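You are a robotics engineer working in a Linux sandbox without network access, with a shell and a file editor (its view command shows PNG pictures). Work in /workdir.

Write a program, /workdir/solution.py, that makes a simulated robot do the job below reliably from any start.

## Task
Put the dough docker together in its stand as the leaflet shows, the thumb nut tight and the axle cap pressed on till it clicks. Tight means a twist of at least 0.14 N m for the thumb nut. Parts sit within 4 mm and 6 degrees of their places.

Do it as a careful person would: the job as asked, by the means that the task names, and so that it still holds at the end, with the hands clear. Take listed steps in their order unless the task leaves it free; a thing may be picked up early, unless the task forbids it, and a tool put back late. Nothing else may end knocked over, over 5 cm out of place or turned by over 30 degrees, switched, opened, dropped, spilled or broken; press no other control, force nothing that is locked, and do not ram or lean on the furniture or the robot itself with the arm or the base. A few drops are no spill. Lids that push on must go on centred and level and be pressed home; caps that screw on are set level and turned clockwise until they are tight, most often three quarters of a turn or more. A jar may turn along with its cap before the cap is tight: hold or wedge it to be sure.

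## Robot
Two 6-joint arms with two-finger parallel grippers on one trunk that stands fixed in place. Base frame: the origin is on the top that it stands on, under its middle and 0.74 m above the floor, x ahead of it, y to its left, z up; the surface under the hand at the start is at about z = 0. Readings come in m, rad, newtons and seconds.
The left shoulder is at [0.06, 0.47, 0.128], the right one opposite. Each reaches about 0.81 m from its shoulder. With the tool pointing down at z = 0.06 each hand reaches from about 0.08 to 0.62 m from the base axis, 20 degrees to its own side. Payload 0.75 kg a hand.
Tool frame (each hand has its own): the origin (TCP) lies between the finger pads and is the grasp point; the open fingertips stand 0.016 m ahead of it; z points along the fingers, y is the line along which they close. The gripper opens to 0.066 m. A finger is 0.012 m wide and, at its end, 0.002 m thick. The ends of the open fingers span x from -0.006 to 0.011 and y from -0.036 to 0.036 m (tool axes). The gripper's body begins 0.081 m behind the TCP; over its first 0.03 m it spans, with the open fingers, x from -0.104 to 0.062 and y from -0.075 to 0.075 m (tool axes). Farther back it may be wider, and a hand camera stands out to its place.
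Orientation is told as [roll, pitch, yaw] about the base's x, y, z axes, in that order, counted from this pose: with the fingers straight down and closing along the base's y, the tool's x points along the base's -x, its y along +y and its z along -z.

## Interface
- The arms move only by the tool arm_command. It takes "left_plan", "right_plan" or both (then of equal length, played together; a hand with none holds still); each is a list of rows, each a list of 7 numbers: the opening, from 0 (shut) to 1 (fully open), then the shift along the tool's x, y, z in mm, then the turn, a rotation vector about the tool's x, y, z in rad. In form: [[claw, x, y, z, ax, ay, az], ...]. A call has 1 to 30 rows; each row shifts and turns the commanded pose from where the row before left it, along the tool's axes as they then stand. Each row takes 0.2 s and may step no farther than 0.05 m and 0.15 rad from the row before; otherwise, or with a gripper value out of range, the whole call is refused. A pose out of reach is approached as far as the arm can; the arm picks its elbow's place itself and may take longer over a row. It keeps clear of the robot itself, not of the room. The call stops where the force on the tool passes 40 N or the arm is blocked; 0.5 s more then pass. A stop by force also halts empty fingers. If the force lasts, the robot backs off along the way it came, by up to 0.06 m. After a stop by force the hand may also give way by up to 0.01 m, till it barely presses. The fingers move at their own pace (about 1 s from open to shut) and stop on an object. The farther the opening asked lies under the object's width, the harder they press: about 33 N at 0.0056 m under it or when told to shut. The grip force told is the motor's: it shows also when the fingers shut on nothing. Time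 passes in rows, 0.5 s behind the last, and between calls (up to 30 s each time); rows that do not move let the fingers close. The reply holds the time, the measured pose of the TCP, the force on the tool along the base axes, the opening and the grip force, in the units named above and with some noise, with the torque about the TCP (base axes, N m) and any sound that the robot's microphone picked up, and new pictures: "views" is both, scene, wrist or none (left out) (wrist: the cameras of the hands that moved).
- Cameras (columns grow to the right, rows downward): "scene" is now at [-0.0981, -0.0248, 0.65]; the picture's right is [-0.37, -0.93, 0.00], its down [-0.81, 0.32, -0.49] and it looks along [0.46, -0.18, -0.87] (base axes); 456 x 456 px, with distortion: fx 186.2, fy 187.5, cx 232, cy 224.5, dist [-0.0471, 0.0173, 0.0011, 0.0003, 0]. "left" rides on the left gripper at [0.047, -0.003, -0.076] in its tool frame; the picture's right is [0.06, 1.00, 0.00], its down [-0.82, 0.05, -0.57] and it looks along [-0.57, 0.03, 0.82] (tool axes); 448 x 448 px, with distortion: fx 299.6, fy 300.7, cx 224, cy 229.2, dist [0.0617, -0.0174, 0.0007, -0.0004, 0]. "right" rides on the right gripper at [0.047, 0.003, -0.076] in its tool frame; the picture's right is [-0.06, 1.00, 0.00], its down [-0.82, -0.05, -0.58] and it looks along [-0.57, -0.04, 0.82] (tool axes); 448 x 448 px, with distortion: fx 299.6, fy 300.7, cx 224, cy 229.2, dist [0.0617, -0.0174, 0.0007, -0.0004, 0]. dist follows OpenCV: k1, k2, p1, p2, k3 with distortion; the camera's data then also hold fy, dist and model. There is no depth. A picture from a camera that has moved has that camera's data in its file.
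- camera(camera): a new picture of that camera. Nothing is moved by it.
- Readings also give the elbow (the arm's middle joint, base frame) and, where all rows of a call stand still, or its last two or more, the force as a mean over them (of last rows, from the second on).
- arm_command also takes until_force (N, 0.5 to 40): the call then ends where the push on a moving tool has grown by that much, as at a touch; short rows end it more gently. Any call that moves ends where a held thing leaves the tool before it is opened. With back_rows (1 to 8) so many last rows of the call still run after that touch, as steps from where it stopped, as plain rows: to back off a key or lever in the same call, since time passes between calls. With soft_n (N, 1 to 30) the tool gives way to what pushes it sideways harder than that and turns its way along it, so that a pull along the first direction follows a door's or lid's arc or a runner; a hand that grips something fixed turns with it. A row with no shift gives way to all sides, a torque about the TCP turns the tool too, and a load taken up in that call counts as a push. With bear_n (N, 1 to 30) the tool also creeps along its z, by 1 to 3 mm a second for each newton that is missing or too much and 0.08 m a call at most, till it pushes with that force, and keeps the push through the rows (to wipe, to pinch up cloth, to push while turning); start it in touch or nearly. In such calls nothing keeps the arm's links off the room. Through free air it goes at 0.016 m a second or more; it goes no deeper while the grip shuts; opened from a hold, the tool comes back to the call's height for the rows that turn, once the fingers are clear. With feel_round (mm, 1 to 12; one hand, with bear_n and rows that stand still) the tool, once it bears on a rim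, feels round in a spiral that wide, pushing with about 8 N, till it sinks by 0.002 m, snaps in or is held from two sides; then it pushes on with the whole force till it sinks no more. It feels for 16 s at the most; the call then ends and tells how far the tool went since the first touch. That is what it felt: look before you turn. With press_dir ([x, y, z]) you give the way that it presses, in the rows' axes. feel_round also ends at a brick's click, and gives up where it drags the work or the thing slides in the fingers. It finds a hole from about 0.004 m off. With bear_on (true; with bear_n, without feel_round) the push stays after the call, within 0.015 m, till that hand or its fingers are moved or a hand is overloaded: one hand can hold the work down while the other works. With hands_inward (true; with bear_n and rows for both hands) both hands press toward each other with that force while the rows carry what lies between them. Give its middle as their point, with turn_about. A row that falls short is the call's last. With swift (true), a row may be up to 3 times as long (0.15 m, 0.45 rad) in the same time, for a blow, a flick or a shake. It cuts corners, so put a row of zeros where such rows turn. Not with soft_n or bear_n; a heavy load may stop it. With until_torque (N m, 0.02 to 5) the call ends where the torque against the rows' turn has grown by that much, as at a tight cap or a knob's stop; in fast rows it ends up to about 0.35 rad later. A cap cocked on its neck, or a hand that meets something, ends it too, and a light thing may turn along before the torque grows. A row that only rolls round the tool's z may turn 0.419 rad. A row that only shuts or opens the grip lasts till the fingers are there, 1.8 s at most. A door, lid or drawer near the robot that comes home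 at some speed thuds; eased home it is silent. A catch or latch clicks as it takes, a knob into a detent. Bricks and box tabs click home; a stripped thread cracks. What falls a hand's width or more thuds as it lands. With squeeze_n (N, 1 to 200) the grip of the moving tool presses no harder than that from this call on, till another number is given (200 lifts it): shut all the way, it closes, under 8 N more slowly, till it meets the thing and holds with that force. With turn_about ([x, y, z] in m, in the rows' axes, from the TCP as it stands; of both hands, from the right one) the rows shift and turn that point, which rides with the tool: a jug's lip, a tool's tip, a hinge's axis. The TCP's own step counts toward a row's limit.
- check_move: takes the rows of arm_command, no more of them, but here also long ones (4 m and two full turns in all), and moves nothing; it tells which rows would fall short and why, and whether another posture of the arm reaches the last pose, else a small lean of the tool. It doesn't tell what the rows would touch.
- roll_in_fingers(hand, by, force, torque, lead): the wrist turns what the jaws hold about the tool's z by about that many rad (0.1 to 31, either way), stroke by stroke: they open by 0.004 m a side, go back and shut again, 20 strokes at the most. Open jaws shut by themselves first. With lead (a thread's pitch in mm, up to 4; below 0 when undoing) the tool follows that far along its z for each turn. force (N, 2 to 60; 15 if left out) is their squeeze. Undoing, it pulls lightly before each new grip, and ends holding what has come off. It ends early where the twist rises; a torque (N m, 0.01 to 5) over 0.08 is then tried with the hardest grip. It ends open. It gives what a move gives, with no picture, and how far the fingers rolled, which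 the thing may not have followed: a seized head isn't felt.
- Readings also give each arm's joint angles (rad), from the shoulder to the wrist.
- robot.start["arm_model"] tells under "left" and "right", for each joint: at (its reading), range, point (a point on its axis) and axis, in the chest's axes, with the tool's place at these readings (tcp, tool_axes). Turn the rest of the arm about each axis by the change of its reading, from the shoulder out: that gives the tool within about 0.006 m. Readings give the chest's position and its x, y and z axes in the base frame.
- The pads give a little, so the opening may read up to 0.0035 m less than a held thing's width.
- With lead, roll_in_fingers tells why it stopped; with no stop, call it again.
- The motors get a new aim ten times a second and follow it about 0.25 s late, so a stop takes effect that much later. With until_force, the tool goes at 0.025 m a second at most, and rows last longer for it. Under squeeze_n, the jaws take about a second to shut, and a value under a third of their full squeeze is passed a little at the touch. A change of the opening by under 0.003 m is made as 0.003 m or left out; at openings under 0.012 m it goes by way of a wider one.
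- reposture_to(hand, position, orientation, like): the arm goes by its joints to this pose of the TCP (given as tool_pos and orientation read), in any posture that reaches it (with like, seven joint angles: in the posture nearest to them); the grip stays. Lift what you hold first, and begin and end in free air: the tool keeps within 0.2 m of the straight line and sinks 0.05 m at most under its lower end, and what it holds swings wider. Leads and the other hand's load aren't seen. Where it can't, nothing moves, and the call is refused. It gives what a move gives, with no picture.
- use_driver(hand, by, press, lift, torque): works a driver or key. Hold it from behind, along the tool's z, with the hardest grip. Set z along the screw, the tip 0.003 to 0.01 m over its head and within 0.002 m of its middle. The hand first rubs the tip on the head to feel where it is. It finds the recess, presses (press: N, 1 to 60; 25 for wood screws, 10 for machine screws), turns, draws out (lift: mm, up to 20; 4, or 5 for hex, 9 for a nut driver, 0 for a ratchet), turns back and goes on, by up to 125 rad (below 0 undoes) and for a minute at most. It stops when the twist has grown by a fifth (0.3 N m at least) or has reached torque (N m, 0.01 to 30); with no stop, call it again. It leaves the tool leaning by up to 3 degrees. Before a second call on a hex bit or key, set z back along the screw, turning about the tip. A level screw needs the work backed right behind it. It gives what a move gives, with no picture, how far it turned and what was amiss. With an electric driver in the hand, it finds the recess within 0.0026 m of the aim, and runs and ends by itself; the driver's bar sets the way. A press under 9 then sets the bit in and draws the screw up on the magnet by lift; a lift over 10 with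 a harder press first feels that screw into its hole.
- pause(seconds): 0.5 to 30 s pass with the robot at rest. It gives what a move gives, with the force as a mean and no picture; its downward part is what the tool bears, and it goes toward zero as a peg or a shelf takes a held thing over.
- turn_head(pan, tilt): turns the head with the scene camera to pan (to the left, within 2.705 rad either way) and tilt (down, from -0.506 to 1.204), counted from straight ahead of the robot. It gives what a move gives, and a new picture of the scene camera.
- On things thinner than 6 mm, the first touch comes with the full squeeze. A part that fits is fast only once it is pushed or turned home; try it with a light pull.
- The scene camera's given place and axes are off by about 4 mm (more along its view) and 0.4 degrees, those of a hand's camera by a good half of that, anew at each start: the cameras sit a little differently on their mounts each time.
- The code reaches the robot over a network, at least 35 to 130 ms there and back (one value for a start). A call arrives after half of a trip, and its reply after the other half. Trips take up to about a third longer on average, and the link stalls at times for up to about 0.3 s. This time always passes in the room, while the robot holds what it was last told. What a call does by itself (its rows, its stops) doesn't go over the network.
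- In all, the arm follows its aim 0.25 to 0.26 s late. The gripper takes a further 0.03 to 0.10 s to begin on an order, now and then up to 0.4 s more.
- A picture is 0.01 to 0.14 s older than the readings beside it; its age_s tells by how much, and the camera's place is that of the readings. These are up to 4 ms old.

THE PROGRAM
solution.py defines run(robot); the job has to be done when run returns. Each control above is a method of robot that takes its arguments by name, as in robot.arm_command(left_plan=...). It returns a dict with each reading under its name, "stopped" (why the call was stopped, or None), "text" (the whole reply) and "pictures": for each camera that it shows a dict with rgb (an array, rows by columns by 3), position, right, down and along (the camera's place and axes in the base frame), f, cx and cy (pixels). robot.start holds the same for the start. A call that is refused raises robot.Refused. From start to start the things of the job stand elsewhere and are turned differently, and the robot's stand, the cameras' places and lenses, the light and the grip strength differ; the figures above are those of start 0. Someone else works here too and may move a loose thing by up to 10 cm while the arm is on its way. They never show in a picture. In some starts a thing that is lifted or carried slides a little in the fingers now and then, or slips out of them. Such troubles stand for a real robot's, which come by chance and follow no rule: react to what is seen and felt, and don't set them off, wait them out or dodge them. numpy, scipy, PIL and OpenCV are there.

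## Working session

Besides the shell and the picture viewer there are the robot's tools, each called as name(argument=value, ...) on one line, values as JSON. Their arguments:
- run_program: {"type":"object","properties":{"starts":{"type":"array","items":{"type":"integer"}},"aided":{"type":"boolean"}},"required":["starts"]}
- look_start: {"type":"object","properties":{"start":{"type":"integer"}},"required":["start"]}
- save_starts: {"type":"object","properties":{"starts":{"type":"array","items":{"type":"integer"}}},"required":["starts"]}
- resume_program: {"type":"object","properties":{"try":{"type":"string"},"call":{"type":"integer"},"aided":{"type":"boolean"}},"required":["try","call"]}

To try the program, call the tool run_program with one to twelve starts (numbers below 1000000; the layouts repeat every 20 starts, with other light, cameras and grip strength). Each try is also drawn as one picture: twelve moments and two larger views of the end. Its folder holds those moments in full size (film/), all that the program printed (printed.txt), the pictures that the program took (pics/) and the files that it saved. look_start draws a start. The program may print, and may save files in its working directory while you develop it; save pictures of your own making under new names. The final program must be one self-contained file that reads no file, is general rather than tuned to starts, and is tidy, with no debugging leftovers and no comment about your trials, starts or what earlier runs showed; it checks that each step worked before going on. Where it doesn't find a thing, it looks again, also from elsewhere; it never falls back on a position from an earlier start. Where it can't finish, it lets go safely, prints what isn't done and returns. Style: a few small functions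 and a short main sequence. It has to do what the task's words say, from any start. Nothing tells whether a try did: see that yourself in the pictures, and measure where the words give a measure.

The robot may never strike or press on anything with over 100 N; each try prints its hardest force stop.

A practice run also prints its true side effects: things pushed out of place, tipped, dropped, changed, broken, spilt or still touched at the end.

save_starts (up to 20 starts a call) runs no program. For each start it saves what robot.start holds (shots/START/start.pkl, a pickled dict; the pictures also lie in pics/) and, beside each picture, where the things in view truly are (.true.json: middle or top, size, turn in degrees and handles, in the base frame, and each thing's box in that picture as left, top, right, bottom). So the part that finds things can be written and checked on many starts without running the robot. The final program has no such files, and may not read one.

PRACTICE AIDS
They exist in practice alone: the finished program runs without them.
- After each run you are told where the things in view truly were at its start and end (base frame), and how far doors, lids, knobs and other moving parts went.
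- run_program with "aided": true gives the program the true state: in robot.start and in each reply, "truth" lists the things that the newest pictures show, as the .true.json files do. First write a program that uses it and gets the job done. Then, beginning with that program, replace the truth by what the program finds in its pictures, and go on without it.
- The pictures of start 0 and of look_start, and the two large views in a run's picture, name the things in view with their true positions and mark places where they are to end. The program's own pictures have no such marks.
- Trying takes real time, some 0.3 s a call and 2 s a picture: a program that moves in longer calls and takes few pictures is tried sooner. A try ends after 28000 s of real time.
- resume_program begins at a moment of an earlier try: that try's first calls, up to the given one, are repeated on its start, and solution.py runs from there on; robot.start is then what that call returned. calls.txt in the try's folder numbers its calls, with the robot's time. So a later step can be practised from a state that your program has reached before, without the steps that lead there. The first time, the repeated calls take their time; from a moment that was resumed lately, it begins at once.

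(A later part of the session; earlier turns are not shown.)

```bash
cd /workdir; cat src/a_*.py src/b_*.py src/c_*.py
```

```text
"""Puts the dough docker together in its stand.

The hand cameras first survey the board; these pictures also calibrate both arms. Every part is
then found by fitting its outline to the pictures, measured again in the fingers, brought to its
place and checked there. Lengths are in metres, angles in radians.
"""
from copy import copy
from itertools import product

import cv2
import numpy as np
from scipy.optimize import least_squares, lsq_linear
from scipy.spatial.transform import Rotation

X, Y, Z = np.eye(3)
BOARD_TOP = 0.012


class Failed(Exception):
    """A step did not work."""


# ---------------------------------------------------------------- geometry

def unit(v):
    return v / (np.linalg.norm(v, axis=-1, keepdims=True) + 1e-12)


def norm(v):
    return np.linalg.norm(v, axis=-1)


def turn(v):
    """The rotation matrix of a rotation vector."""
    return cv2.Rodrigues(np.asarray(v, float))[0]


def turn_of(R):
    """The rotation vector of a rotation matrix."""
    return Rotation.from_matrix(R).as_rotvec()


def swing(a, b):
    """The least rotation that takes direction a to direction b."""
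    axis = np.cross(a, b)
    return turn(unit(axis) * np.arctan2(norm(axis), a @ b))


def wrap(angle, period=2 * np.pi):
    return (angle + period / 2) % period - period / 2


def heading(v):
    return np.arctan2(v[1], v[0])


def between(a, b, n):
    return np.asarray(a) + np.linspace(0, 1, n)[:, None] * (np.asarray(b) - a)


def grid(reach, step, first=X, second=Y):
    t = np.arange(-reach, reach + step / 2, step)
    return (t[:, None, None] * first + t[None, :, None] * second).reshape(-1, len(first))


class Pose:
    """A place p with axes R; pose @ other chains poses, pose @ points moves points."""

    def __init__(self, p=(0, 0, 0), R=np.eye(3)):
        self.p, self.R = np.array(p, float), np.array(R, float)

    def __matmul__(self, other):
        if isinstance(other, Pose):
            return Pose(self.p + self.R @ other.p, self.R @ other.R)
        return self.p + np.asarray(other) @ self.R.T

    def __add__(self, shift):
        return Pose(self.p + shift, self.R)

    def inverse(self):
        return Pose(-self.R.T @ self.p, self.R.T)

    def nudged(self, change):
        """Shifted and turned along its own axes by six numbers."""
        return self @ Pose(change[:3], turn(change[3:6]))

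    def toward(self, other, share):
        return Pose(self.p + share * (other.p - self.p), self.R @ turn(share * turn_of(self.R.T @ other.R)))


# ---------------------------------------------------------------- arms

UPPER_ARM, FOREARM, HAND = np.array([0.05955, 0, 0.3]), 0.3, 0.1997
JOINT_LOW = np.array([-2.95, -1.75, 0.28, -2.95, -1.75, -2.95])
JOINT_HIGH = np.array([2.95, 1.2, 2.7, 2.95, 2.1, 2.95])
JOINT_STEP = np.array([0.07, 0.07, 0.09, 0.11, 0.11, 0.13])
RUN_UP = np.array([0.008, 0.006, 0.008, 0.014, 0.014, 0.014])
STIFFNESS = np.array([45, 265, 230, 12, 37, 12])
FULL_GAP = 0.066


class Arm:
    """One arm. Joint angles are as read; poses are true ones, corrected by the calibration."""

    def __init__(self, robot, name):
        self.robot, self.name = robot, name
        self.side = 1 if name == 'left' else -1
        self.shoulder = np.array([0.06, 0.47 * self.side, 0.128])
        self.error = np.zeros(15)  # joint offsets, shift of the base, shift and turn of the tool
        self.claw, self.opened = 1.0, FULL_GAP  # the opening asked, and the gap from which the fingers last shut
        self.load = None  # what is held: its kind and its pose in the tool's axes
        self.way = np.zeros(6)  # the way that each joint last went
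        self.clicks = 0  # how many were heard during its moves
        self.read(robot.start)
        camera = self.told.inverse() @ camera_pose(robot.start['pictures'][name])
        self.mount = Pose([0.047, -0.003 * self.side, -0.0755], camera.R)  # the camera in the tool's axes

    def read(self, reply):
        self.reply = reply
        self.gap = reply[self.name + '_finger_gap']
        R = Rotation.from_euler('xyz', reply[self.name + '_orientation']).as_matrix() * [-1, 1, -1]
        self.told = Pose(reply[self.name + '_tool_pos'], R)
        rough = np.delete(reply[self.name + '_joint angles'], 2) * np.where([1, 0, 0, 1, 0, 1], -self.side, 1)
        fine = self.inverse(self.told, rough)
        self.q = rough if fine is None else fine
        return reply

    def links(self, q):
        """The tool's pose, and each joint's place and axis."""
        R, p, places, axes = np.eye(3), self.shoulder, [], []
        for angle, axis, link in zip(q, (Z, Y, Y, Z, Y, Z), (0 * Z, UPPER_ARM, FOREARM * Z, 0 * Z, 0 * Z, HAND * Z)):
            R = R @ turn(angle * axis)
            places.append(p)
            axes.append(R @ axis)
            p = p + R @ link
        return Pose(p, R), np.array(places), np.array(axes)

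    def inverse(self, pose, like=None):
        wrist, upper = pose.p - HAND * pose.R[:, 2] - self.shoulder, norm(UPPER_ARM)
        cos = (wrist @ wrist - upper ** 2 - FOREARM ** 2) / (2 * upper * FOREARM)
        if abs(cos) > 1:
            return None
        bend, knee = np.arccos(cos), np.arctan2(UPPER_ARM[0], UPPER_ARM[2])
        lean = np.arctan2(norm(wrist[:2]), wrist[2]) - np.arctan2(FOREARM * np.sin(bend), upper + FOREARM * cos)
        M = turn(-(lean + bend) * Y) @ turn(-heading(wrist) * Z) @ pose.R
        q = np.array([heading(wrist), lean - knee, bend + knee,
                      heading(M[:, 2]), np.arccos(np.clip(M[2, 2], -1, 1)), np.arctan2(M[2, 1], -M[2, 0])])
        flipped = np.r_[q[:3], wrap(q[3] + np.pi), -q[4], wrap(q[5] + np.pi)]
        return q if like is None else min(q, flipped, key=lambda option: norm(option - like))

    def pose(self, q=None, error=None):
        q, error = self.q if q is None else q, self.error if error is None else error
        return self.links(q + error[:6])[0].nudged(error[9:]) + error[6:9]

    def joints(self, pose, like=None):
        """The joint angles for a pose, or None where the arm cannot take it."""
        q = self.inverse((pose + -self.error[6:9]) @ Pose().nudged(self.error[9:]).inverse(), like)
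        if q is None:
            return None
        q = q - self.error[:6]
        return q if np.all((q > JOINT_LOW) & (q < JOINT_HIGH)) else None

    def downward(self, place, lean=0.0, spin=0.0, sway=0.0):
        """Axes of a tool that points down at a place, leans away from the shoulder and is spun."""
        return turn(heading(place - self.shoulder) * Z) @ turn((np.pi - lean) * Y) @ turn(sway * X) @ turn(spin * Z)

    def command(self, q, way):
        """The pose to ask for, so that weight and friction leave the joints at q."""
        reach = norm((self.links(q)[1][3] - self.shoulder)[:2])
        sag = np.array([0, 0.048 * reach, 0.005, 0, 0, 0])
        friction = np.array([0.0025, 0.004 + 0.033 * reach, 0.007, 0.0025, 0.0043, 0.0037])
        return self.links(q - sag + way * friction)[0]

    def send(self, rows, **options):
        for start in range(0, len(rows), 30):
            plan = [[self.claw] + [float(v) for v in row] for row in rows[start:start + 30]]
            reply = self.read(self.robot.arm_command(**{self.name + '_plan': plan}, **options))
            self.clicks += any(sound in str(reply.get('heard')) for sound in ('snap', 'click'))
            if reply['stopped']:
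                self.way, lost = np.zeros(6), 'left the tool' in reply['stopped']
                self.load = None if lost else self.load
                if lost or not options:
                    raise Failed(reply['stopped'].split(';')[0])
                break
        return reply

    def follow(self, path, way=None, rest=1, **options):
        """Goes through a list of joint angles and comes to rest."""
        rows, last, at = [], self.q, self.command(self.q, self.way)
        for q, ahead in zip([self.q] + path, path[:1] + path):
            moves = np.abs(ahead - last) > 1e-3
            self.way, last = np.where(moves, np.sign(ahead - last), self.way) if way is None else way, np.where(moves, q, last)
            goal = self.command(q, self.way)
            angle = turn_of(at.R.T @ goal.R)
            count = int(max(norm(goal.p - at.p) / 0.049, norm(angle) / 0.149)) + 1
            rows += [np.r_[(goal.p - at.p) @ at.R @ turn(angle * i / count) * 1000, angle] / count for i in range(count)]
            at = goal
        return self.send(rows + [np.zeros(6)] * rest, **options)

    def rest(self):
        return np.array([-0.33 * self.side, -0.48, 1.96, 0, 1.66, 0])

    def arc(self, start, end, pace=1.0):
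        """Joint angles on the direct way between two postures."""
        return list(between(start, end, int(np.abs((end - start) / JOINT_STEP / pace).max()) + 2)[1:])

    def chain(self, q, poses, step=0.02):
        """Joint angles on straight ways from a posture through some poses, or None if it cannot be done."""
        start, path = self.pose(q), [q]
        for goal in poses:
            count = int(max(norm(goal.p - start.p) / step, norm(turn_of(start.R.T @ goal.R)) / 0.1)) + 1
            for i in range(count):
                path.append(self.joints(start.toward(goal, (i + 1) / count), path[-1]))
                if path[-1] is None or np.abs(path[-1] - path[-2]).max() > 0.5:
                    return None
            start = goal
        return path[1:]

    def line(self, goal, step=0.02):
        path = self.chain(self.q, [goal], step)
        if path is None:
            raise Failed(f'the {self.name} arm cannot reach that far')
        return path

    def move(self, goal, step=0.02, **options):
        return self.follow(self.line(goal, step), **options)

    def creep(self, goal, point, way):
        """A fine move of a point of the tool to where the goal has it, in which no joint turns back."""
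        end = self.joints(goal, self.q)
        if end is None:
            raise Failed(f'the {self.name} arm cannot reach that far')
        _, places, axes = self.links(end)
        effect = np.hstack([np.cross(axes, goal @ point - places), axes]).T / np.array([[3e-4, 3e-4, 1e-3, 0.01, 0.01, 0.02]]).T
        step = way * lsq_linear(effect * way, effect @ (end - self.q), (0, np.inf)).x
        return self.follow(list(between(self.q, self.q + step, int(norm(step) / 0.02) + 2)[1:]), way, 2)

    def ease(self, goal, point, onward):
        """Comes to a pose with each joint taking up its play on the way that it will have to go on."""
        path = self.chain(self.q, [goal + -onward, goal], 1)
        if path is None:
            raise Failed(f'the {self.name} arm cannot reach that far')
        way = np.where(path[-1] < path[-2], -1, 1)
        run_up = path[-1] - path[-2] + way * RUN_UP
        self.move(self.pose(path[-1] - 1.4 * run_up), 0.012)
        for share in (0.8, 0.4, 0.15, 0):
            self.creep(self.pose(path[-1] - share * run_up), point, way)

    def press(self, point, force):
        """Bends the joints so that a point of the tool presses with a force, and lets off again."""
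        _, places, axes = self.links(self.q)
        aim = self.q + np.cross(axes, self.pose() @ point - places) @ force / STIFFNESS
        if not self.follow(list(between(self.q, aim, 14)[1:]), rest=3, until_force=40)['stopped']:
            print('   press', force.round(0), self.reply[self.name + '_ft_force'], ((self.q - aim) * 1000).round(0))  # dbg
            reached, self.q = self.q, aim
            self.follow(list(between(aim, reached, 6)[1:]), np.zeros(6))

    def grip(self, gap, **options):
        self.claw, self.opened = float(np.clip(gap / FULL_GAP, 0, 1)), gap or self.opened
        return self.send([np.zeros(6)] * 2, **options)

    def release(self):
        self.load = None
        self.grip(max(self.opened, self.gap + 0.012))

    def look(self):
        return View(self.send([np.zeros(6)], views='wrist')['pictures'][self.name], self)


# ---------------------------------------------------------------- pictures

FINGER = np.array([[-18.9, 4.7, -30], [-1.5, -0.2, 16.5], [8.4, 0.1, 17.4], [14.4, 15.8, -15]]) / 1000


def camera_pose(picture):
    axes = np.array([picture['right'], picture['down'], picture['along']]).T
    return Pose(picture['position'], Rotation.from_matrix(axes).as_matrix())


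def finger_corners(gap, side):
    """The outline of a finger as the hand's camera sees it, in the tool's axes."""
    return (FINGER + gap / 2 * Y) * [1, side, 1]


class View:
    """A picture with its camera; `free` marks what the fingers do not hide."""

    def __init__(self, picture, arm=None):
        self.lens = np.array([[picture['f'], 0, picture['cx']], [0, picture['fy'], picture['cy']], [0, 0, 1]])
        self.dist = np.array(picture['dist'], float)
        self.image = cv2.GaussianBlur(np.asarray(picture['rgb'], np.float32), (0, 0), 0.8)
        self.across, self.down = (cv2.Sobel(self.image, -1, i, 1 - i, ksize=1) / 2 for i in (1, 0))
        self.free = np.pad(np.ones(np.array(self.image.shape[:2]) - 6, np.uint8), 3)
        self.picture, self.arm, self.camera = picture, arm, camera_pose(picture)
        if arm:
            self.q, self.gap, self.tool = arm.q, arm.gap, arm.pose()
            self.camera = self.tool @ arm.mount
            for side in (1, -1):
                back, near, far, root = self.tool @ finger_corners(self.gap, side)
                line = self.project(np.vstack([between(1.6 * back - 0.6 * near, near, 8), between(far, 1.9 * root - 0.9 * far, 8)]))
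                edge = 225 + 700 * side
                outline = [np.round(np.vstack([line, [[edge, line[-1, 1]], [edge, 900], [line[0, 0], 900]]])).astype(np.int32)]
                cv2.polylines(cv2.fillPoly(self.free, outline, 0), outline, True, 0, 5)

    def in_hand(self):
        """The same picture, with its camera placed in the tool's axes."""
        view = copy(self)
        view.camera = self.arm.mount
        return view

    def project(self, points, camera=None):
        camera = camera or self.camera
        local = (points - camera.p) @ camera.R
        x, y = (local[..., i] / np.maximum(local[..., 2], 1e-3) for i in (0, 1))
        k1, k2, p1, p2, k3 = self.dist
        r2 = np.minimum(x * x + y * y, 3)
        gain = 1 + r2 * (k1 + r2 * (k2 + r2 * k3))
        bent = np.stack([x * gain + 2 * p1 * x * y + p2 * (r2 + 2 * x * x), y * gain + 2 * p2 * x * y + p1 * (r2 + 2 * y * y)], -1)
        return bent * np.diag(self.lens)[:2] + self.lens[:2, 2]

    def sample(self, image, pixels, how=cv2.INTER_LINEAR):
        flat = np.clip(pixels, -9, 999).astype(np.float32).reshape(-1, pixels.shape[-2], 2)
        return cv2.remap(image, flat, None, how).reshape(pixels.shape[:-1] + image.shape[2:])

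    def shows(self, points):
        return self.sample(self.free, self.project(points), cv2.INTER_NEAREST) > 0

    def colour(self, points):
        return self.sample(self.image, self.project(points))

    def normals(self, points, tangents):
        along = unit(self.project(points + 1e-4 * tangents) - self.project(points))
        return along[:, ::-1] * [-1, 1]

    def contrast(self, pixels, normals, tint, how=cv2.INTER_LINEAR):
        """How fast the colour changes across a line: toward the tint, or any way if that is zero."""
        slope = self.sample(self.across, pixels, how) * normals[..., :1] + self.sample(self.down, pixels, how) * normals[..., 1:]
        return np.where(tint.any(-1), (slope * tint).sum(-1), norm(slope))

    def edges(self, pixels, normals, tint, reach):
        """Offset and strength of the best edge within reach of each pixel."""
        steps = np.arange(-reach - 0.5, reach + 0.6, 0.5)
        power = self.contrast(pixels[:, None] + steps[:, None] * normals[:, None], normals[:, None], tint[:, None], cv2.INTER_CUBIC)
        peak = (power[:, 1:-1] >= power[:, :-2]) & (power[:, 1:-1] > power[:, 2:])
        rows, best = np.arange(len(pixels)), np.argmax(peak * power[:, 1:-1] / (1 + (steps[1:-1] / reach) ** 2), 1)
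        before, top, after = (power[rows, best + i] for i in range(3))
        fine = np.clip(0.25 * (before - after) / np.minimum(before - 2 * top + after, -1e-6), -0.5, 0.5)
        return steps[best + 1] + fine, top * peak[rows, best]


# ---------------------------------------------------------------- fitting outlines
# A shape is a function of the eye's place in the thing's own axes. It gives rows of nine numbers:
# a point of the outline, its direction, and the change of colour toward its right-hand side.

ANY, DARKER = np.zeros(3), -np.ones(3) / 3


def outline(points, tangents, tint=ANY):
    return np.hstack(np.broadcast_arrays(points, tangents, tint))


def edge(a, b, count, tint=ANY):
    return outline(between(a, b, count), unit(np.subtract(b, a)), tint)


def rim(radius, height, count, tint=ANY, span=(0, 2 * np.pi)):
    angle = span[0] + (np.arange(count) + 0.5) * (span[1] - span[0]) / count
    out = np.c_[np.cos(angle), np.sin(angle), 0 * angle]
    return outline(radius * out + height * Z, np.cross(Z, out), tint)


def rod(a, b, radius, eye, count, tint=ANY):
    """The two flanks of a cylinder."""
    a, b = np.array(a, float), np.array(b, float)
    out = radius * unit(np.cross(b - a, eye - a))
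    return np.vstack([edge(a + out, b + out, count, tint), edge(b - out, a - out, count, tint)])


def silhouette(points, eye, count, tint):
    """The outline of the convex body that some points span."""
    local = (points - eye) @ swing(Z, unit(points.mean(0) - eye))
    flat = local[:, :2] / local[:, 2:]
    hull = cv2.convexHull(np.float32(flat), clockwise=True, returnPoints=False).ravel()
    hull = np.r_[hull, hull[0]]
    length = np.r_[0, np.cumsum(norm(np.diff(flat[hull], axis=0)))]
    place = np.interp((np.arange(count) + 0.5) / count * length[-1], length, np.arange(len(hull)))
    first, second = points[hull[place.astype(int)]], points[hull[place.astype(int) + 1]]
    return outline(first + (place % 1)[:, None] * (second - first), unit(second - first), tint)


def visible_outline(view, shape, pose):
    rows = shape(pose.inverse() @ view.camera.p)
    rows = rows[view.shows(pose @ rows[:, :3])] if len(rows) else rows
    return rows[:, :3], rows[:, 3:6], rows[:, 6:]


def on_edges(views, shape, pose, shifts):
    """For each shift of a pose, how well the outline lies on the edges of the pictures, from 0 to 1."""
    score = np.zeros(len(shifts))
    for view in views:
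        rows = shape(pose.inverse() @ view.camera.p)
        points = pose @ rows[:, :3]
        power = view.contrast(view.project(points + shifts[:, None]), view.normals(points, rows[:, 3:6] @ pose.R.T), rows[:, 6:])
        score += np.where(view.shows(points + shifts[:, None]), np.tanh(power / 8), 0.15).mean(1)
    return score / len(views)


def search(views, shape, pose, shifts):
    return pose + shifts[np.argmax(on_edges(views, shape, pose, shifts))]


def fit(views, shape, pose, doubt, reaches=(4, 3, 2, 1.5), start=np.zeros(6)):
    """Refines a pose, within the doubt about its own six ways to move.

    Gives it with the share and the number of outline points that then lie on an edge.
    """
    doubt, change = np.array(doubt, float), start.copy()
    for reach in reaches:
        now, effects, offsets, weights = pose.nudged(change * doubt), [np.zeros((0, 6))], [[]], [[]]
        for view in views:
            points, tangents, tint = visible_outline(view, shape, now)
            if len(points):
                pixels, normals = view.project(now @ points), view.normals(now @ points, tangents @ now.R.T)
                offset, power = view.edges(pixels, normals, tint, reach)
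                moved = np.array([view.project(pose.nudged((change + step) * doubt) @ points) for step in 0.01 * np.eye(6)])
                effects.append(100 * ((moved - pixels) * normals).sum(-1).T)
                offsets.append(offset)
                weights.append(np.clip((power - 1.5) / 6, 0, 1))
        effect, offset, weight, step = np.vstack(effects), np.concatenate(offsets), np.concatenate(weights), np.zeros(6)
        for scale in reach / np.array([1, 2, 3, 3]):
            trust = weight / (1 + ((offset - effect @ step) / scale) ** 2) ** 2
            step = np.linalg.solve(effect.T @ (effect * trust[:, None]) + np.eye(6), effect.T @ (trust * offset) - change)
        change += step
    good = (np.abs(offset - effect @ step) < 0.8) & (weight > 0.15)
    return pose.nudged(change * doubt), good.sum() / max(len(good), 1), good.sum()


def refit(views, shape, pose, doubt, reaches=(5, 3, 2, 1.5), tries=12):
    """The best of several fits that begin at different poses within the doubt."""
    starts = np.random.default_rng(0).normal(size=(tries, 6)) * np.linspace(0, 1, tries)[:, None]
    return max((fit(views, shape, pose, doubt, reaches, start) for start in starts), key=lambda result: result[1])
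```

```bash
cd /workdir; cat src/d_*.py src/e_*.py src/f_*.py
```

```text
# ---------------------------------------------------------------- the parts and how to find them

HOLE = 0.0046
RADIUS = {'disc': 0.0179, 'spacer': 0.0107, 'wheel': 0.019, 'nut': 0.0148, 'cap': 0.0088}
HEIGHT = {'disc': 0.010, 'spacer': 0.010, 'wheel': 0.012, 'nut': 0.014, 'cap': 0.017}
PIN_REACH, PEG_SEAT = 0.0285, 0.020


def ramp(value, low, high):
    return np.clip((value - low) / (high - low), 0, 1)


def likeness(kind, colours):
    """How much these colours look like a kind of thing, from 0 to 1."""
    r, g, b = np.moveaxis(colours, -1, 0)
    total = r + g + b + 15
    red, yellow, blue = (r - g) / total, (g - b) / total, (b - r) / total
    if kind == 'board':
        return ramp(blue, 0.08, 0.16)
    if kind == 'disc':
        return ramp(red, 0.07, 0.14) * ramp(yellow, 0.05, 0.11)
    if kind == 'nut':
        return ramp(red, 0.2, 0.14) * ramp(yellow, 0.06, 0.12)
    if kind == 'cap':
        return ramp(red, 0.15, 0.28) * ramp(yellow, 0.12, 0.07)
    return ramp(np.abs(blue), 0.18, 0.1) * (ramp(total, 350, 250) if kind == 'spacer' else ramp(total, 250, 480))


def from_above(view, height, middle, reach, step=0.002):
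    """The points of a level square, their colours in a picture and which of them it shows."""
    points = grid(reach, step) + [*middle[:2], height]
    points = points.reshape(-1, round(len(points) ** 0.5), 3)
    return points, view.colour(points), view.shows(points)


def spots(view, kind, height, middle, reach):
    """Places where a patch of this kind's colour and size stands out, the clearest first."""
    points, colours, shown = from_above(view, height, middle, reach + 0.04)
    like, distance = likeness(kind, colours) * shown, norm(grid(0.04, 0.002)).reshape(41, 41)
    outer = (PIN_REACH if kind == 'wheel' else RADIUS[kind]) + 0.003

    def mean(low, high):
        kernel = np.float32((distance >= low) & (distance <= high))
        part = cv2.filter2D(np.float32(shown), -1, kernel / kernel.sum())
        return cv2.filter2D(like, -1, kernel / kernel.sum()) / np.maximum(part, 0.6)

    score = mean(0 if kind == 'cap' else HOLE + 0.001, RADIUS[kind]) - mean(outer, outer + 0.007)
    peaks = (score > 0.35) & (score == cv2.dilate(score, np.ones((13, 13)))) & shown
    peaks &= np.abs(points - middle)[..., :2].max(-1) < reach
    return points[peaks][np.argsort(-score[peaks])]


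def ring(kind):
    """The shape of a ring, with the origin in the middle of its top."""
    tint = ANY if kind == 'spacer' else -X
    return lambda eye: np.vstack([rim(RADIUS[kind], 0, 40, tint), rim(HOLE, 0, 20, [0.8, 0.4, 0])])


def close_ring(kind):
    """The shape of a ring from near by: its rim, the bevel of its hole and what bounds the view through it."""
    outer = rim(RADIUS[kind] + 0.0001, 0, 40) if kind == 'disc' else rim(RADIUS[kind] - 0.0004, 0, 36, DARKER)

    def shape(eye):
        bore = rim(HOLE, -0.0006, 24)
        bore[bore[:, :2] @ eye[:2] < HOLE ** 2, 2] = 0.0006 - HEIGHT[kind]
        return np.vstack([outer, rim(0.0052, 0, 20, -DARKER), bore])
    return shape


def close_nut(eye):
    """The shape of the nut from near by, with the bevels of its rim and its hole."""
    def facing(radius, height, count, half, away=0):
        return rim(radius, height, count, ANY, heading(eye) + away + np.array([-half, half]))

    through = 0.8 * np.arccos(min(1.4 * norm(eye[:2]) / abs(eye[2]), 0.9))
    return np.vstack([rim(0.0149, -0.0006, 40), facing(0.0141, 0, 16, 1.2), facing(0.0051, 0, 12, 1.85, np.pi),
                      facing(0.0043, -0.0006, 8, through), facing(0.0043, -0.0127, 8, through, np.pi)])


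def solid(kind):
    """The shape of a part that lies in any way."""
    radius, height = RADIUS[kind], HEIGHT[kind]
    profile = ((0.0048, 0), (radius, -0.0036), (radius, 0.0005 - height)) if kind == 'cap' else ((radius, 0), (radius, -height))
    points = np.vstack([rim(r, z, 36)[:, :3] for r, z in profile])

    def shape(eye):
        slope = unit(eye + height / 2 * Z)[2]
        if kind == 'cap':
            return np.vstack([silhouette(points, eye, 40, -REDDER)] + [rim(0.0044, -height, 16, DARKER)] * int(slope < -0.25))
        face = [rim(HOLE, -height * (slope < 0), 16), rim(radius, -height * (slope < 0), 24)]
        return np.vstack([silhouette(points, eye, 40, ANY)] + face * int(abs(slope) > 0.25))
    return shape


def centre_of(kind, pose):
    return pose @ (-HEIGHT[kind] / 2 * Z)


def coloured(views, kind, pose):
    """How much the place of a part has its colour in the best of some pictures, from 0 to 1."""
    points = rim(0.003, -0.008, 16) if kind == 'cap' else rim((RADIUS[kind] + HOLE + 0.002) / 2, 0, 16)
    points = pose @ points[:, :3]
    return max(np.sum(likeness(kind, view.colour(points)) * view.shows(points)) / max(view.shows(points).sum(), 10) for view in views)


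def with_pins(views, pose):
    """The pose of a wheel, turned so that its x lies along a pin."""
    angles, total = (np.arange(120) + 0.5) * np.pi / 60, 0
    points = pose @ np.array([rim(radius, -0.005, 120)[:, :3] for radius in (0.022, 0.0235, 0.025)])
    for view in views:
        white, shown = view.colour(points)[..., 0], view.shows(points)
        total += np.sum((white - white.mean()) * shown * np.exp(10j * angles)) / norm(view.camera.p - pose.p) ** 4
    return pose.nudged([0, 0, 0, 0, 0, np.angle(total) / 10])


def patch_centre(views, kind, near):
    """The point near a place at which the patches of a kind's colour in some pictures meet."""
    size = RADIUS[kind]
    points = np.vstack([grid(0.03, 0.002) + [*near[:2], z] for z in np.arange(0.006, 0.05, 0.003)])
    score = -3 * norm(points - near)
    for view in views:
        across = swing(Z, unit(near - view.camera.p))
        for radius, weight in ((0.6 * size, 1), (1.9 * size, -0.7)):
            circle = rim(radius, 0, 12)[:, :3] @ across.T
            pixels = view.project(points)[:, None] + view.project(near + circle) - view.project(near[None])
            score = score + weight * likeness(kind, view.sample(view.image, pixels)).mean(1)
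    weights = np.exp(8 * (score - score.max()))
    return weights @ points / weights.sum()


def part_in(views, kind, near):
    """The pose of a part that lies near a place, and the share of its outline that is seen."""
    centre, shape, to_top = patch_centre(views, kind, near), solid(kind), Pose(HEIGHT[kind] / 2 * Z)
    slants = [(0, 0)] + [(yaw, tilt) for tilt in (0.55, 1.1, 1.57, 2.1, 2.6)[:5 if kind == 'cap' else 3]
                         for yaw in np.arange(8) * np.pi / 4] + [(0, np.pi)] * (kind == 'cap')
    guesses = [Pose(centre, turn(yaw * Z) @ turn(tilt * Y)) @ to_top for yaw, tilt in slants] + [Pose(centre)]
    pose, share, _ = max((fit(views, shape, guess, [0.003] * 3 + [0.2, 0.2, 0], (7, 4, 3, 2, 1.5)) for guess in guesses),
                         key=lambda result: result[2] + 60 * result[1])
    if pose.R[2, 2] < 0 and kind != 'cap':
        pose = pose.nudged([0, 0, -HEIGHT[kind], np.pi, 0, 0])
    level = fit(views, shape, Pose(centre_of(kind, pose)) @ to_top, [0.002] * 3 + [0] * 3)
    pose, share = level[:2] if pose.R[2, 2] > 0.96 and level[1] > share - 0.12 else (pose, share)
    return with_pins(views, pose) if kind == 'wheel' else pose, share


def rings_in(view, kind, height, middle, reach, most=8):
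    """The tops of the level rings of a kind that a picture shows."""
    found = []
    for spot in spots(view, kind, height, middle, reach)[:most]:
        pose = search([view], ring(kind), Pose(spot), grid(0.009, 0.0008))
        pose, share, count = fit([view], ring(kind), pose, [0.005] * 3 + [0] * 3, (3, 2, 1.5))
        if share > 0.6 and count > 30 and all(norm(pose.p - other) > 0.015 for other in found):
            found.append(pose.p)
    return found


# The frame's own z is its axle, from the middle of the bottom bar; the handle points along its -y.
BAR, HANDLE_HEIGHT, HANDLE_START, HANDLE_END, HANDLE_RADIUS = 0.048, 0.078, 0.068, 0.186, 0.012
HANDLE_MIDDLE = np.array([0, -(HANDLE_START + HANDLE_END) / 2, HANDLE_HEIGHT])
WIRE, COLLAR_TOP, TIP = 0.004, 0.018, 0.168
# The stand's origin lies in the middle of its plate's top; its post stands toward its -y.
PLATE, PLATE_TOP = np.array([0.0355, 0.1175, 0]), 0.024
SEAT = Pose([0, 0.075, WIRE])
REDDER = np.array([0.7, -0.35, -0.35])


def stack_top(kinds):
    return COLLAR_TOP + sum(HEIGHT[kind] for kind in kinds)


def on_handle(distance):
    return np.array([0, -distance, HANDLE_HEIGHT])


def handle(eye):
    rows = [rod(on_handle(HANDLE_START + 0.01), on_handle(HANDLE_END - 0.01), HANDLE_RADIUS - 0.0002, eye, 16, -REDDER)]
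    for distance, way, radius in ((HANDLE_START, Y, 0.0085), (HANDLE_END, -Y, 0.009)):
        end = Pose(on_handle(distance), swing(Z, way))
        seen_from = end.inverse() @ eye
        outer = heading(seen_from) + np.pi * (seen_from[2] > 0)
        arc = rim(radius, 0, 8, -REDDER, (outer - 1.1, outer + 1.1))
        rows.append(outline(end @ arc[:, :3], arc[:, 3:6] @ end.R.T * np.sign(seen_from[2]), -REDDER))
    return np.vstack(rows)


def frame_shape(eye, tint=(-0.7, 0, 0.7)):
    wires = ((0.025 * Z, (TIP - 0.005) * Z, 20), (-0.01 * Y, (0.006 - BAR) * Y, 6),
             (0.006 * Z - BAR * Y, on_handle(BAR) - 0.006 * Z, 10))
    return np.vstack([handle(eye)] + [rod(a, b, WIRE - 0.0003, eye, count, tint) for a, b, count in wires])


def upright_frame(eye):
    return frame_shape(eye, ANY)


def tip_shape(eye):
    """The end of the axle: a flat with a bevel round it."""
    away = heading(-eye)
    return np.vstack([rim(0.0032, 0, 24), rim(WIRE, -0.0008, 10, ANY, (away - 1.4, away + 1.4)), rod(-0.003 * Z, -0.02 * Z, WIRE, eye, 6)])


def on_top(kind):
    """The shape of the uppermost part on the axle."""
    return solid(kind) if kind == 'cap' else lambda eye: rim(RADIUS[kind] - 0.0002, 0, 40)


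def tip_in(views, seat, tops, bare=True):
    """The tip of a seated frame's axle, and how clear it is.

    A bare tip is a plain flat with an edge all round. The kinds and heights of parts that may be uppermost help to find it.
    """
    leans = (np.arange(-44, 45)[:, None, None] * X + np.arange(-13, 14)[:, None] * Y).reshape(-1, 3) @ seat.R.T * 0.00045
    rims = [on_edges(views, on_top(kind), seat @ Pose(height * Z), leans * height / TIP) for kind, height in tops]
    rims, guess = np.max(rims + [np.zeros(len(leans))], 0), seat @ (TIP * Z)
    if not bare:
        return guess + leans[np.argmax(rims)], rims.max()
    shifts = np.vstack([leans + z * Z for z in np.linspace(-0.003, 0.003, 7)])
    score, inside = 0, np.vstack([rim(0.0008, 0, 4), rim(0.0019, 0, 8)])[:, :3]
    for view in views:
        rows = tip_shape(view.camera.p - guess)
        points, moves = guess + rows[:, :3], (view.project(guess + shifts) - view.project(guess))[:, None]
        power = view.contrast(view.project(points) + moves, view.normals(points, rows[:, 3:6]), rows[:, 6:])
        slope = np.hypot(*(norm(view.sample(image, view.project(guess + inside) + moves)) for image in (view.across, view.down)))
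        score = score + (np.tanh(power / 14).mean(1) - np.tanh(slope / 14).mean(1)) / len(views)
    support = np.tile(cv2.dilate(rims.reshape(89, 27), np.ones((9, 9))).ravel(), 7)
    best = np.argmax(score + 0.6 * support)
    tip_in.last = score[best], support[best], np.median(rims), np.max((score + 0.6 * support)[norm((shifts - shifts[best])[:, :2]) > 0.003])  # dbg
    pose = fit(views, tip_shape, Pose(guess + shifts[best]), [0.0005, 0.0005, 0.0007, 0, 0, 0], (1.5, 1, 1))[0]
    return pose.p, score[best] + 0.6 * (support[best] - np.median(rims))


def stand_shape(eye):
    corners = PLATE * [[1, -1, 0], [1, 1, 0], [-1, 1, 0], [-1, -1, 0]]
    rows = [edge(0.95 * a + 0.05 * b, 0.05 * a + 0.95 * b, 16, -X) for a, b in zip(corners, corners[1:])]
    for side in (1, -1):
        x, y = 0.0104 * side, 0.0508 + 0.0347 * side
        wall, stop = 0.0138 * ((eye[0] - x) * side < 0), 0.0074 * ((eye[1] - y) * side < 0)
        rows.append(edge([x, 0.0508 - 0.029 * side, wall], [x, 0.0508 + 0.029 * side, wall], 10, -DARKER))
        rows.append(edge([0.004 * side, y, stop], [-0.004 * side, y, stop], 6, -DARKER))
    post = np.array([[x, y, 0] for x in (0.0186, -0.0186) for y in (-0.1025, -0.0895)])
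    angles = wrap(np.array([heading(corner - eye) for corner in post]) - heading(post.mean(0) - eye))
    rows += [edge(corner + 0.01 * Z, corner + 0.085 * Z, 12) for corner in post[[np.argmin(angles), np.argmax(angles)]]]
    return np.vstack(rows)


def oblong_in(view, kind, height, middle, reach, size):
    """A level pose, its y along the length, for the patch of a kind's colour that is nearest a size."""
    points, colours, shown = from_above(view, height, middle, reach)
    mask = cv2.morphologyEx(np.uint8(likeness(kind, colours) * shown > 0.5), cv2.MORPH_OPEN, np.ones((5, 5)))
    count, labels = cv2.connectedComponents(mask)
    boxes = [cv2.minAreaRect(np.float32(points[labels == i][:, :2])) for i in range(1, count)]
    boxes = [box for box in boxes if np.all(np.abs(np.sort(box[1]) - size) < 0.012 + 0.1 * np.array(size))]
    if not boxes:
        return None
    centre, sides, angle = min(boxes, key=lambda box: norm(np.sort(box[1]) - size))
    return Pose([*centre, height], turn(np.radians(angle + 90 * (sides[0] > sides[1])) * Z))


def best_fit(views, shape, guesses, doubt, reach=0.008):
    """The guess that fits best once it is refined, and the share of its outline that is seen."""
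    fits = [fit(views, shape, search(views, shape, guess, grid(reach, 0.002)), doubt, (6, 4, 3, 2, 1.5)) for guess in guesses]
    pose, share, count = max(fits, key=lambda result: result[1] * min(result[2], 60), default=(None, 0, 0))
    return pose, share * (count > 40)


def stand_in(views, board):
    guesses = [oblong_in(view, 'wheel', PLATE_TOP, board.p, 0.32, (0.072, 0.22)) for view in views]
    guesses = [guess.nudged([0, 0, 0, 0, 0, way]) for guess in guesses if guess for way in (0, np.pi)]
    pose, share = best_fit(views, stand_shape, guesses[:6], [0.004, 0.004, 0.0005, 0, 0, 0.04], 0.016)
    return pose if share > 0.55 else None


def frame_in(views, board):
    """The frame as it lies on the board, flat or propped up on something."""
    middle = Pose(-HANDLE_MIDDLE)
    guesses = [oblong_in(view, 'cap', BOARD_TOP + HANDLE_RADIUS, board.p, 0.32, (0.024, 0.118)) for view in views]
    guesses = [guess.nudged([0, 0, 0, 0, 0, way]).nudged([0, 0, 0, 0, face, 0]) @ middle
               for guess in guesses if guess for way in (0, np.pi) for face in (np.pi / 2, -np.pi / 2)]
    pose, share = best_fit(views, frame_shape, guesses[:8], [0.0002, 0.004, 0.004, 0.04, 0.002, 0.002])
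    if share < 0.6 and guesses:
        fits = [refit(views, upright_frame, guess, [0.006, 0.005, 0.005, 0.05, 0.2, 0.08], (9, 6, 4, 3, 2, 1.5)) for guess in guesses[:4]]
        pose, share, _ = max(fits + [(pose, share + 0.15, 0)], key=lambda result: result[1])
        share -= 0.15
    return pose if share > 0.45 else None


# ---------------------------------------------------------------- calibration

ERROR_SIZE = np.r_[0.015, 0.01, 0.01, 0.05, 0.05, 0.05, 0.006, 0.004, 0.002, [0.001] * 3, [0.004] * 3]


def find_camera(arm, view):
    """Finds how the camera sits on the gripper, from the outline of the open fingers."""
    def fingers(eye):
        rows = []
        for side in (1, -1):
            corners = finger_corners(view.gap, side)[::-side]
            rows += [edge(0.9 * a + 0.1 * b, 0.1 * a + 0.9 * b, 12 if norm(a - b) < 0.02 else 32, -DARKER)
                     for a, b in zip(corners, corners[1:])]
        return np.vstack(rows)

    bare = View(view.picture)
    bare.camera = arm.mount
    shifts = np.vstack([grid(0.008, 0.0007) + z * Z for z in np.arange(-0.006, 0.007, 0.002)])
    pose, share, _ = fit([bare], fingers, search([bare], fingers, Pose(), shifts), [0.003] * 3 + [0.004] * 3, (5, 3, 2, 1.5))
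    if share > 0.6:
        arm.mount = pose.inverse() @ arm.mount
    return share > 0.6


class Survey:
    """The rings on their pegs serve as marks from which the errors of both arms are worked out."""

    def __init__(self, arms):
        self.arms, self.kinds, self.marks, self.sights = arms, [], np.zeros((0, 3)), []

    def match(self, kind, place, within):
        gaps = np.where(np.array(self.kinds, str) == kind, norm((self.marks - place)[:, :2]), 1)
        return int(np.argmin(gaps)) if np.any(gaps < within) else None

    def add(self, view, board):
        seen = []
        for kind in ('wheel', 'disc', 'spacer'):
            top, eye = PEG_SEAT + HEIGHT[kind], view.camera.p
            for place in rings_in(view, kind, top, board.p, 0.34):
                place = eye + (place - eye) * (top - eye[2]) / (place[2] - eye[2])
                if norm(place - eye) < 0.42 and on_board(board, place, 0.02):
                    seen.append((kind, place))
        shifts = [0 * Z] + [mark - place for _, place in seen for mark in self.marks if norm(mark - place) < 0.045]
        shift = max(shifts, key=lambda s: sum(self.match(k, p + s, 0.015) is not None for k, p in seen) - 20 * norm(s))
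        marks = []
        for kind, place in seen:
            if self.match(kind, place + shift, 0.025) is None:
                self.kinds.append(kind)
                self.marks = np.vstack([self.marks, place + shift])
            marks.append(self.match(kind, place + shift, 0.025))
        if seen:
            self.sights.append((view, marks, view.project(np.array([place for _, place in seen]))))
            self.adjust()

    def adjust(self, rounds=5):
        tops, cameras = PEG_SEAT + np.array([HEIGHT[kind] for kind in self.kinds]), {}

        def camera(view, error):
            key = id(view), error.tobytes()
            if key not in cameras:
                cameras[key] = view.arm.pose(view.q, error * ERROR_SIZE) @ view.arm.mount
            return cameras[key]

        def misfit(x):
            errors, marks = dict(zip(self.arms, x[:30].reshape(2, 15))), x[30:].reshape(-1, 3) / 100
            off = [view.project(marks[which], camera(view, errors[view.arm])) - pixels for view, which, pixels in self.sights]
            off = np.r_[np.concatenate(off).ravel() / 0.3, (marks[:, 2] - tops) / 0.0003]
            return np.r_[x[:30], off / (1 + (off / 3) ** 2) ** 0.25]

        start = np.concatenate([arm.error / ERROR_SIZE for arm in self.arms] + [self.marks.ravel() * 100])
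        result = least_squares(misfit, start, max_nfev=rounds)
        self.marks, self.spread = result.x[30:].reshape(-1, 3) / 100, 0.3 * np.median(np.abs(result.fun[30:]))
        for arm, error in zip(self.arms, result.x[:30].reshape(2, 15)):
            arm.error = error * ERROR_SIZE


BOARD_SIZE = np.array([0.32, 0.62])


def on_board(board, place, margin=0.0):
    return np.all(np.abs(board.inverse() @ place)[..., :2] < BOARD_SIZE / 2 + margin, -1)


def board_in(view):
    """The blue board in a picture of the scene camera, its x pointing away from the robot."""
    points, colours, _ = from_above(view, BOARD_TOP, 0.3 * X, 0.6, 0.003)
    count, labels, stats, _ = cv2.connectedComponentsWithStats(np.uint8(likeness('board', colours) * (colours[..., 2] > 60) > 0.8))
    if count < 2:
        return None
    patch = points[labels == 1 + np.argmax(stats[1:, cv2.CC_STAT_AREA])]
    middle, size, angle = cv2.minAreaRect(np.float32(patch[:, :2]))
    if np.abs(np.sort(size) - BOARD_SIZE).max() > 0.04:
        return None
    return Pose([*middle, BOARD_TOP], turn(wrap(np.radians(angle + 90 * (size[0] > size[1])), np.pi) * Z))


# ---------------------------------------------------------------- keeping clear

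BODY = np.array([[[-0.04, -0.075, -0.135], [0.062, 0.075, -0.081]], [[-0.104, -0.035, -0.14], [0, 0.035, -0.081]]])
FINGER_BOXES = np.array([[[-0.005, 0, 0.005], [0.011, 0.005, 0.017]], [[-0.013, 0, -0.015], [0.014, 0.015, 0.005]],
                         [[-0.025, 0, -0.045], [0.02, 0.026, -0.015]], [[-0.035, 0, -0.081], [0.025, 0.04, -0.045]]])
LOAD = np.array([[[-0.025, -0.03, -0.005], [0.03, 0.03, 0.025]]])
LEAFLET_FOOT, LEAFLET_RISE = np.array([0.2, 0, -BOARD_TOP]), np.array([0.14, 0, 0.265])  # it leans back from behind the board


def balls(points, radius):
    points = np.atleast_2d(points)
    return np.c_[points, np.full(len(points), radius)]


def clearance(arm, q, things, gap=FULL_GAP, load=False):
    """The least room between an arm and a set of balls, or between its gripper's body and the board."""
    tool, places = arm.pose(q), arm.links(q)[1]
    finger = FINGER_BOXES + gap / 2 * Y
    boxes = np.vstack([BODY, finger, np.sort(finger * [1, -1, 1], axis=1)] + [LOAD] * load)
    local = (tool.inverse() @ things[:, :3])[:, None]
    room = [(norm(local - np.clip(local, boxes[:, 0], boxes[:, 1])).min(1) - things[:, 3]).min()]
    for a, b in ((places[2], places[3]), (places[3], tool @ (-0.14 * Z))):
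        along = np.clip((things[:, :3] - a) @ (b - a) / norm(b - a) ** 2, 0, 1)
        room.append((norm(things[:, :3] - a - along[:, None] * (b - a)) - things[:, 3]).min() - 0.035)
    room.append(tool.p[2] + np.min((boxes if load else BODY) * tool.R[2], axis=1).sum(1).min() - BOARD_TOP)
    return min(room)


def arm_balls(arm):
    tool, places = arm.pose(), arm.links(arm.q)[1]
    return np.vstack([balls(between(places[2], places[3], 10), 0.04), balls(between(places[3], tool @ (-0.05 * Z), 6), 0.04),
                      balls(tool @ np.array([[-0.07, 0, -0.11], [0.02, 0.04, -0.11], [0.02, -0.04, -0.11]]), 0.045),
                      balls(tool @ between(-arm.gap / 2 * Y, arm.gap / 2 * Y, 3), 0.02)])


def pole_balls():
    return np.vstack([balls(between(0 * Z, 0.04 * Z, 3), 0.048), balls(between(0.08 * Z, [-0.08, 0, 0.6], 25), 0.034)])


def behind_leaflet(board, place):
    x, y, _ = board.inverse() @ place
    return x > LEAFLET_FOOT[0] + 0.015 and abs(y) < 0.26


def leaflet_balls(board):
    lines = [(LEAFLET_FOOT + share * LEAFLET_RISE, min(0.07 * share, 0.012)) for share in np.linspace(0, 1, 22) ** 1.3]
    return np.vstack([balls(board @ between(line - 0.21 * Y, line + 0.21 * Y, 28 if size > 0.01 else 56), size) for line, size in lines])


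def stand_balls(stand):
    post = [between([x, -0.096, 0], [x, -0.096, 0.086], 10) for x in (-0.012, 0, 0.012)]
    plate = [between([x, -0.11, -0.008], [x, 0.11, -0.008], 18) for x in np.linspace(-0.028, 0.028, 5)]
    return balls(stand @ np.vstack(post + plate + [between([0, 0.02, 0.006], [0, 0.08, 0.006], 6)]), 0.009)


def frame_balls(frame):
    corners = [TIP * Z, 0 * Z, -BAR * Y, on_handle(BAR), on_handle(HANDLE_START)]
    wire = np.vstack([between(a, b, 14) for a, b in zip(corners, corners[1:])])
    return np.vstack([balls(frame @ wire, WIRE), balls(frame @ between(on_handle(HANDLE_START + 0.01), on_handle(HANDLE_END - 0.01), 10), HANDLE_RADIUS)])


def part_balls(kind, pose):
    size, height = PIN_REACH if kind == 'wheel' else RADIUS[kind], HEIGHT[kind] / 2
    return balls(pose @ np.vstack([rim(size - height, -height, 10)[:, :3], -height * Z]), height)
```

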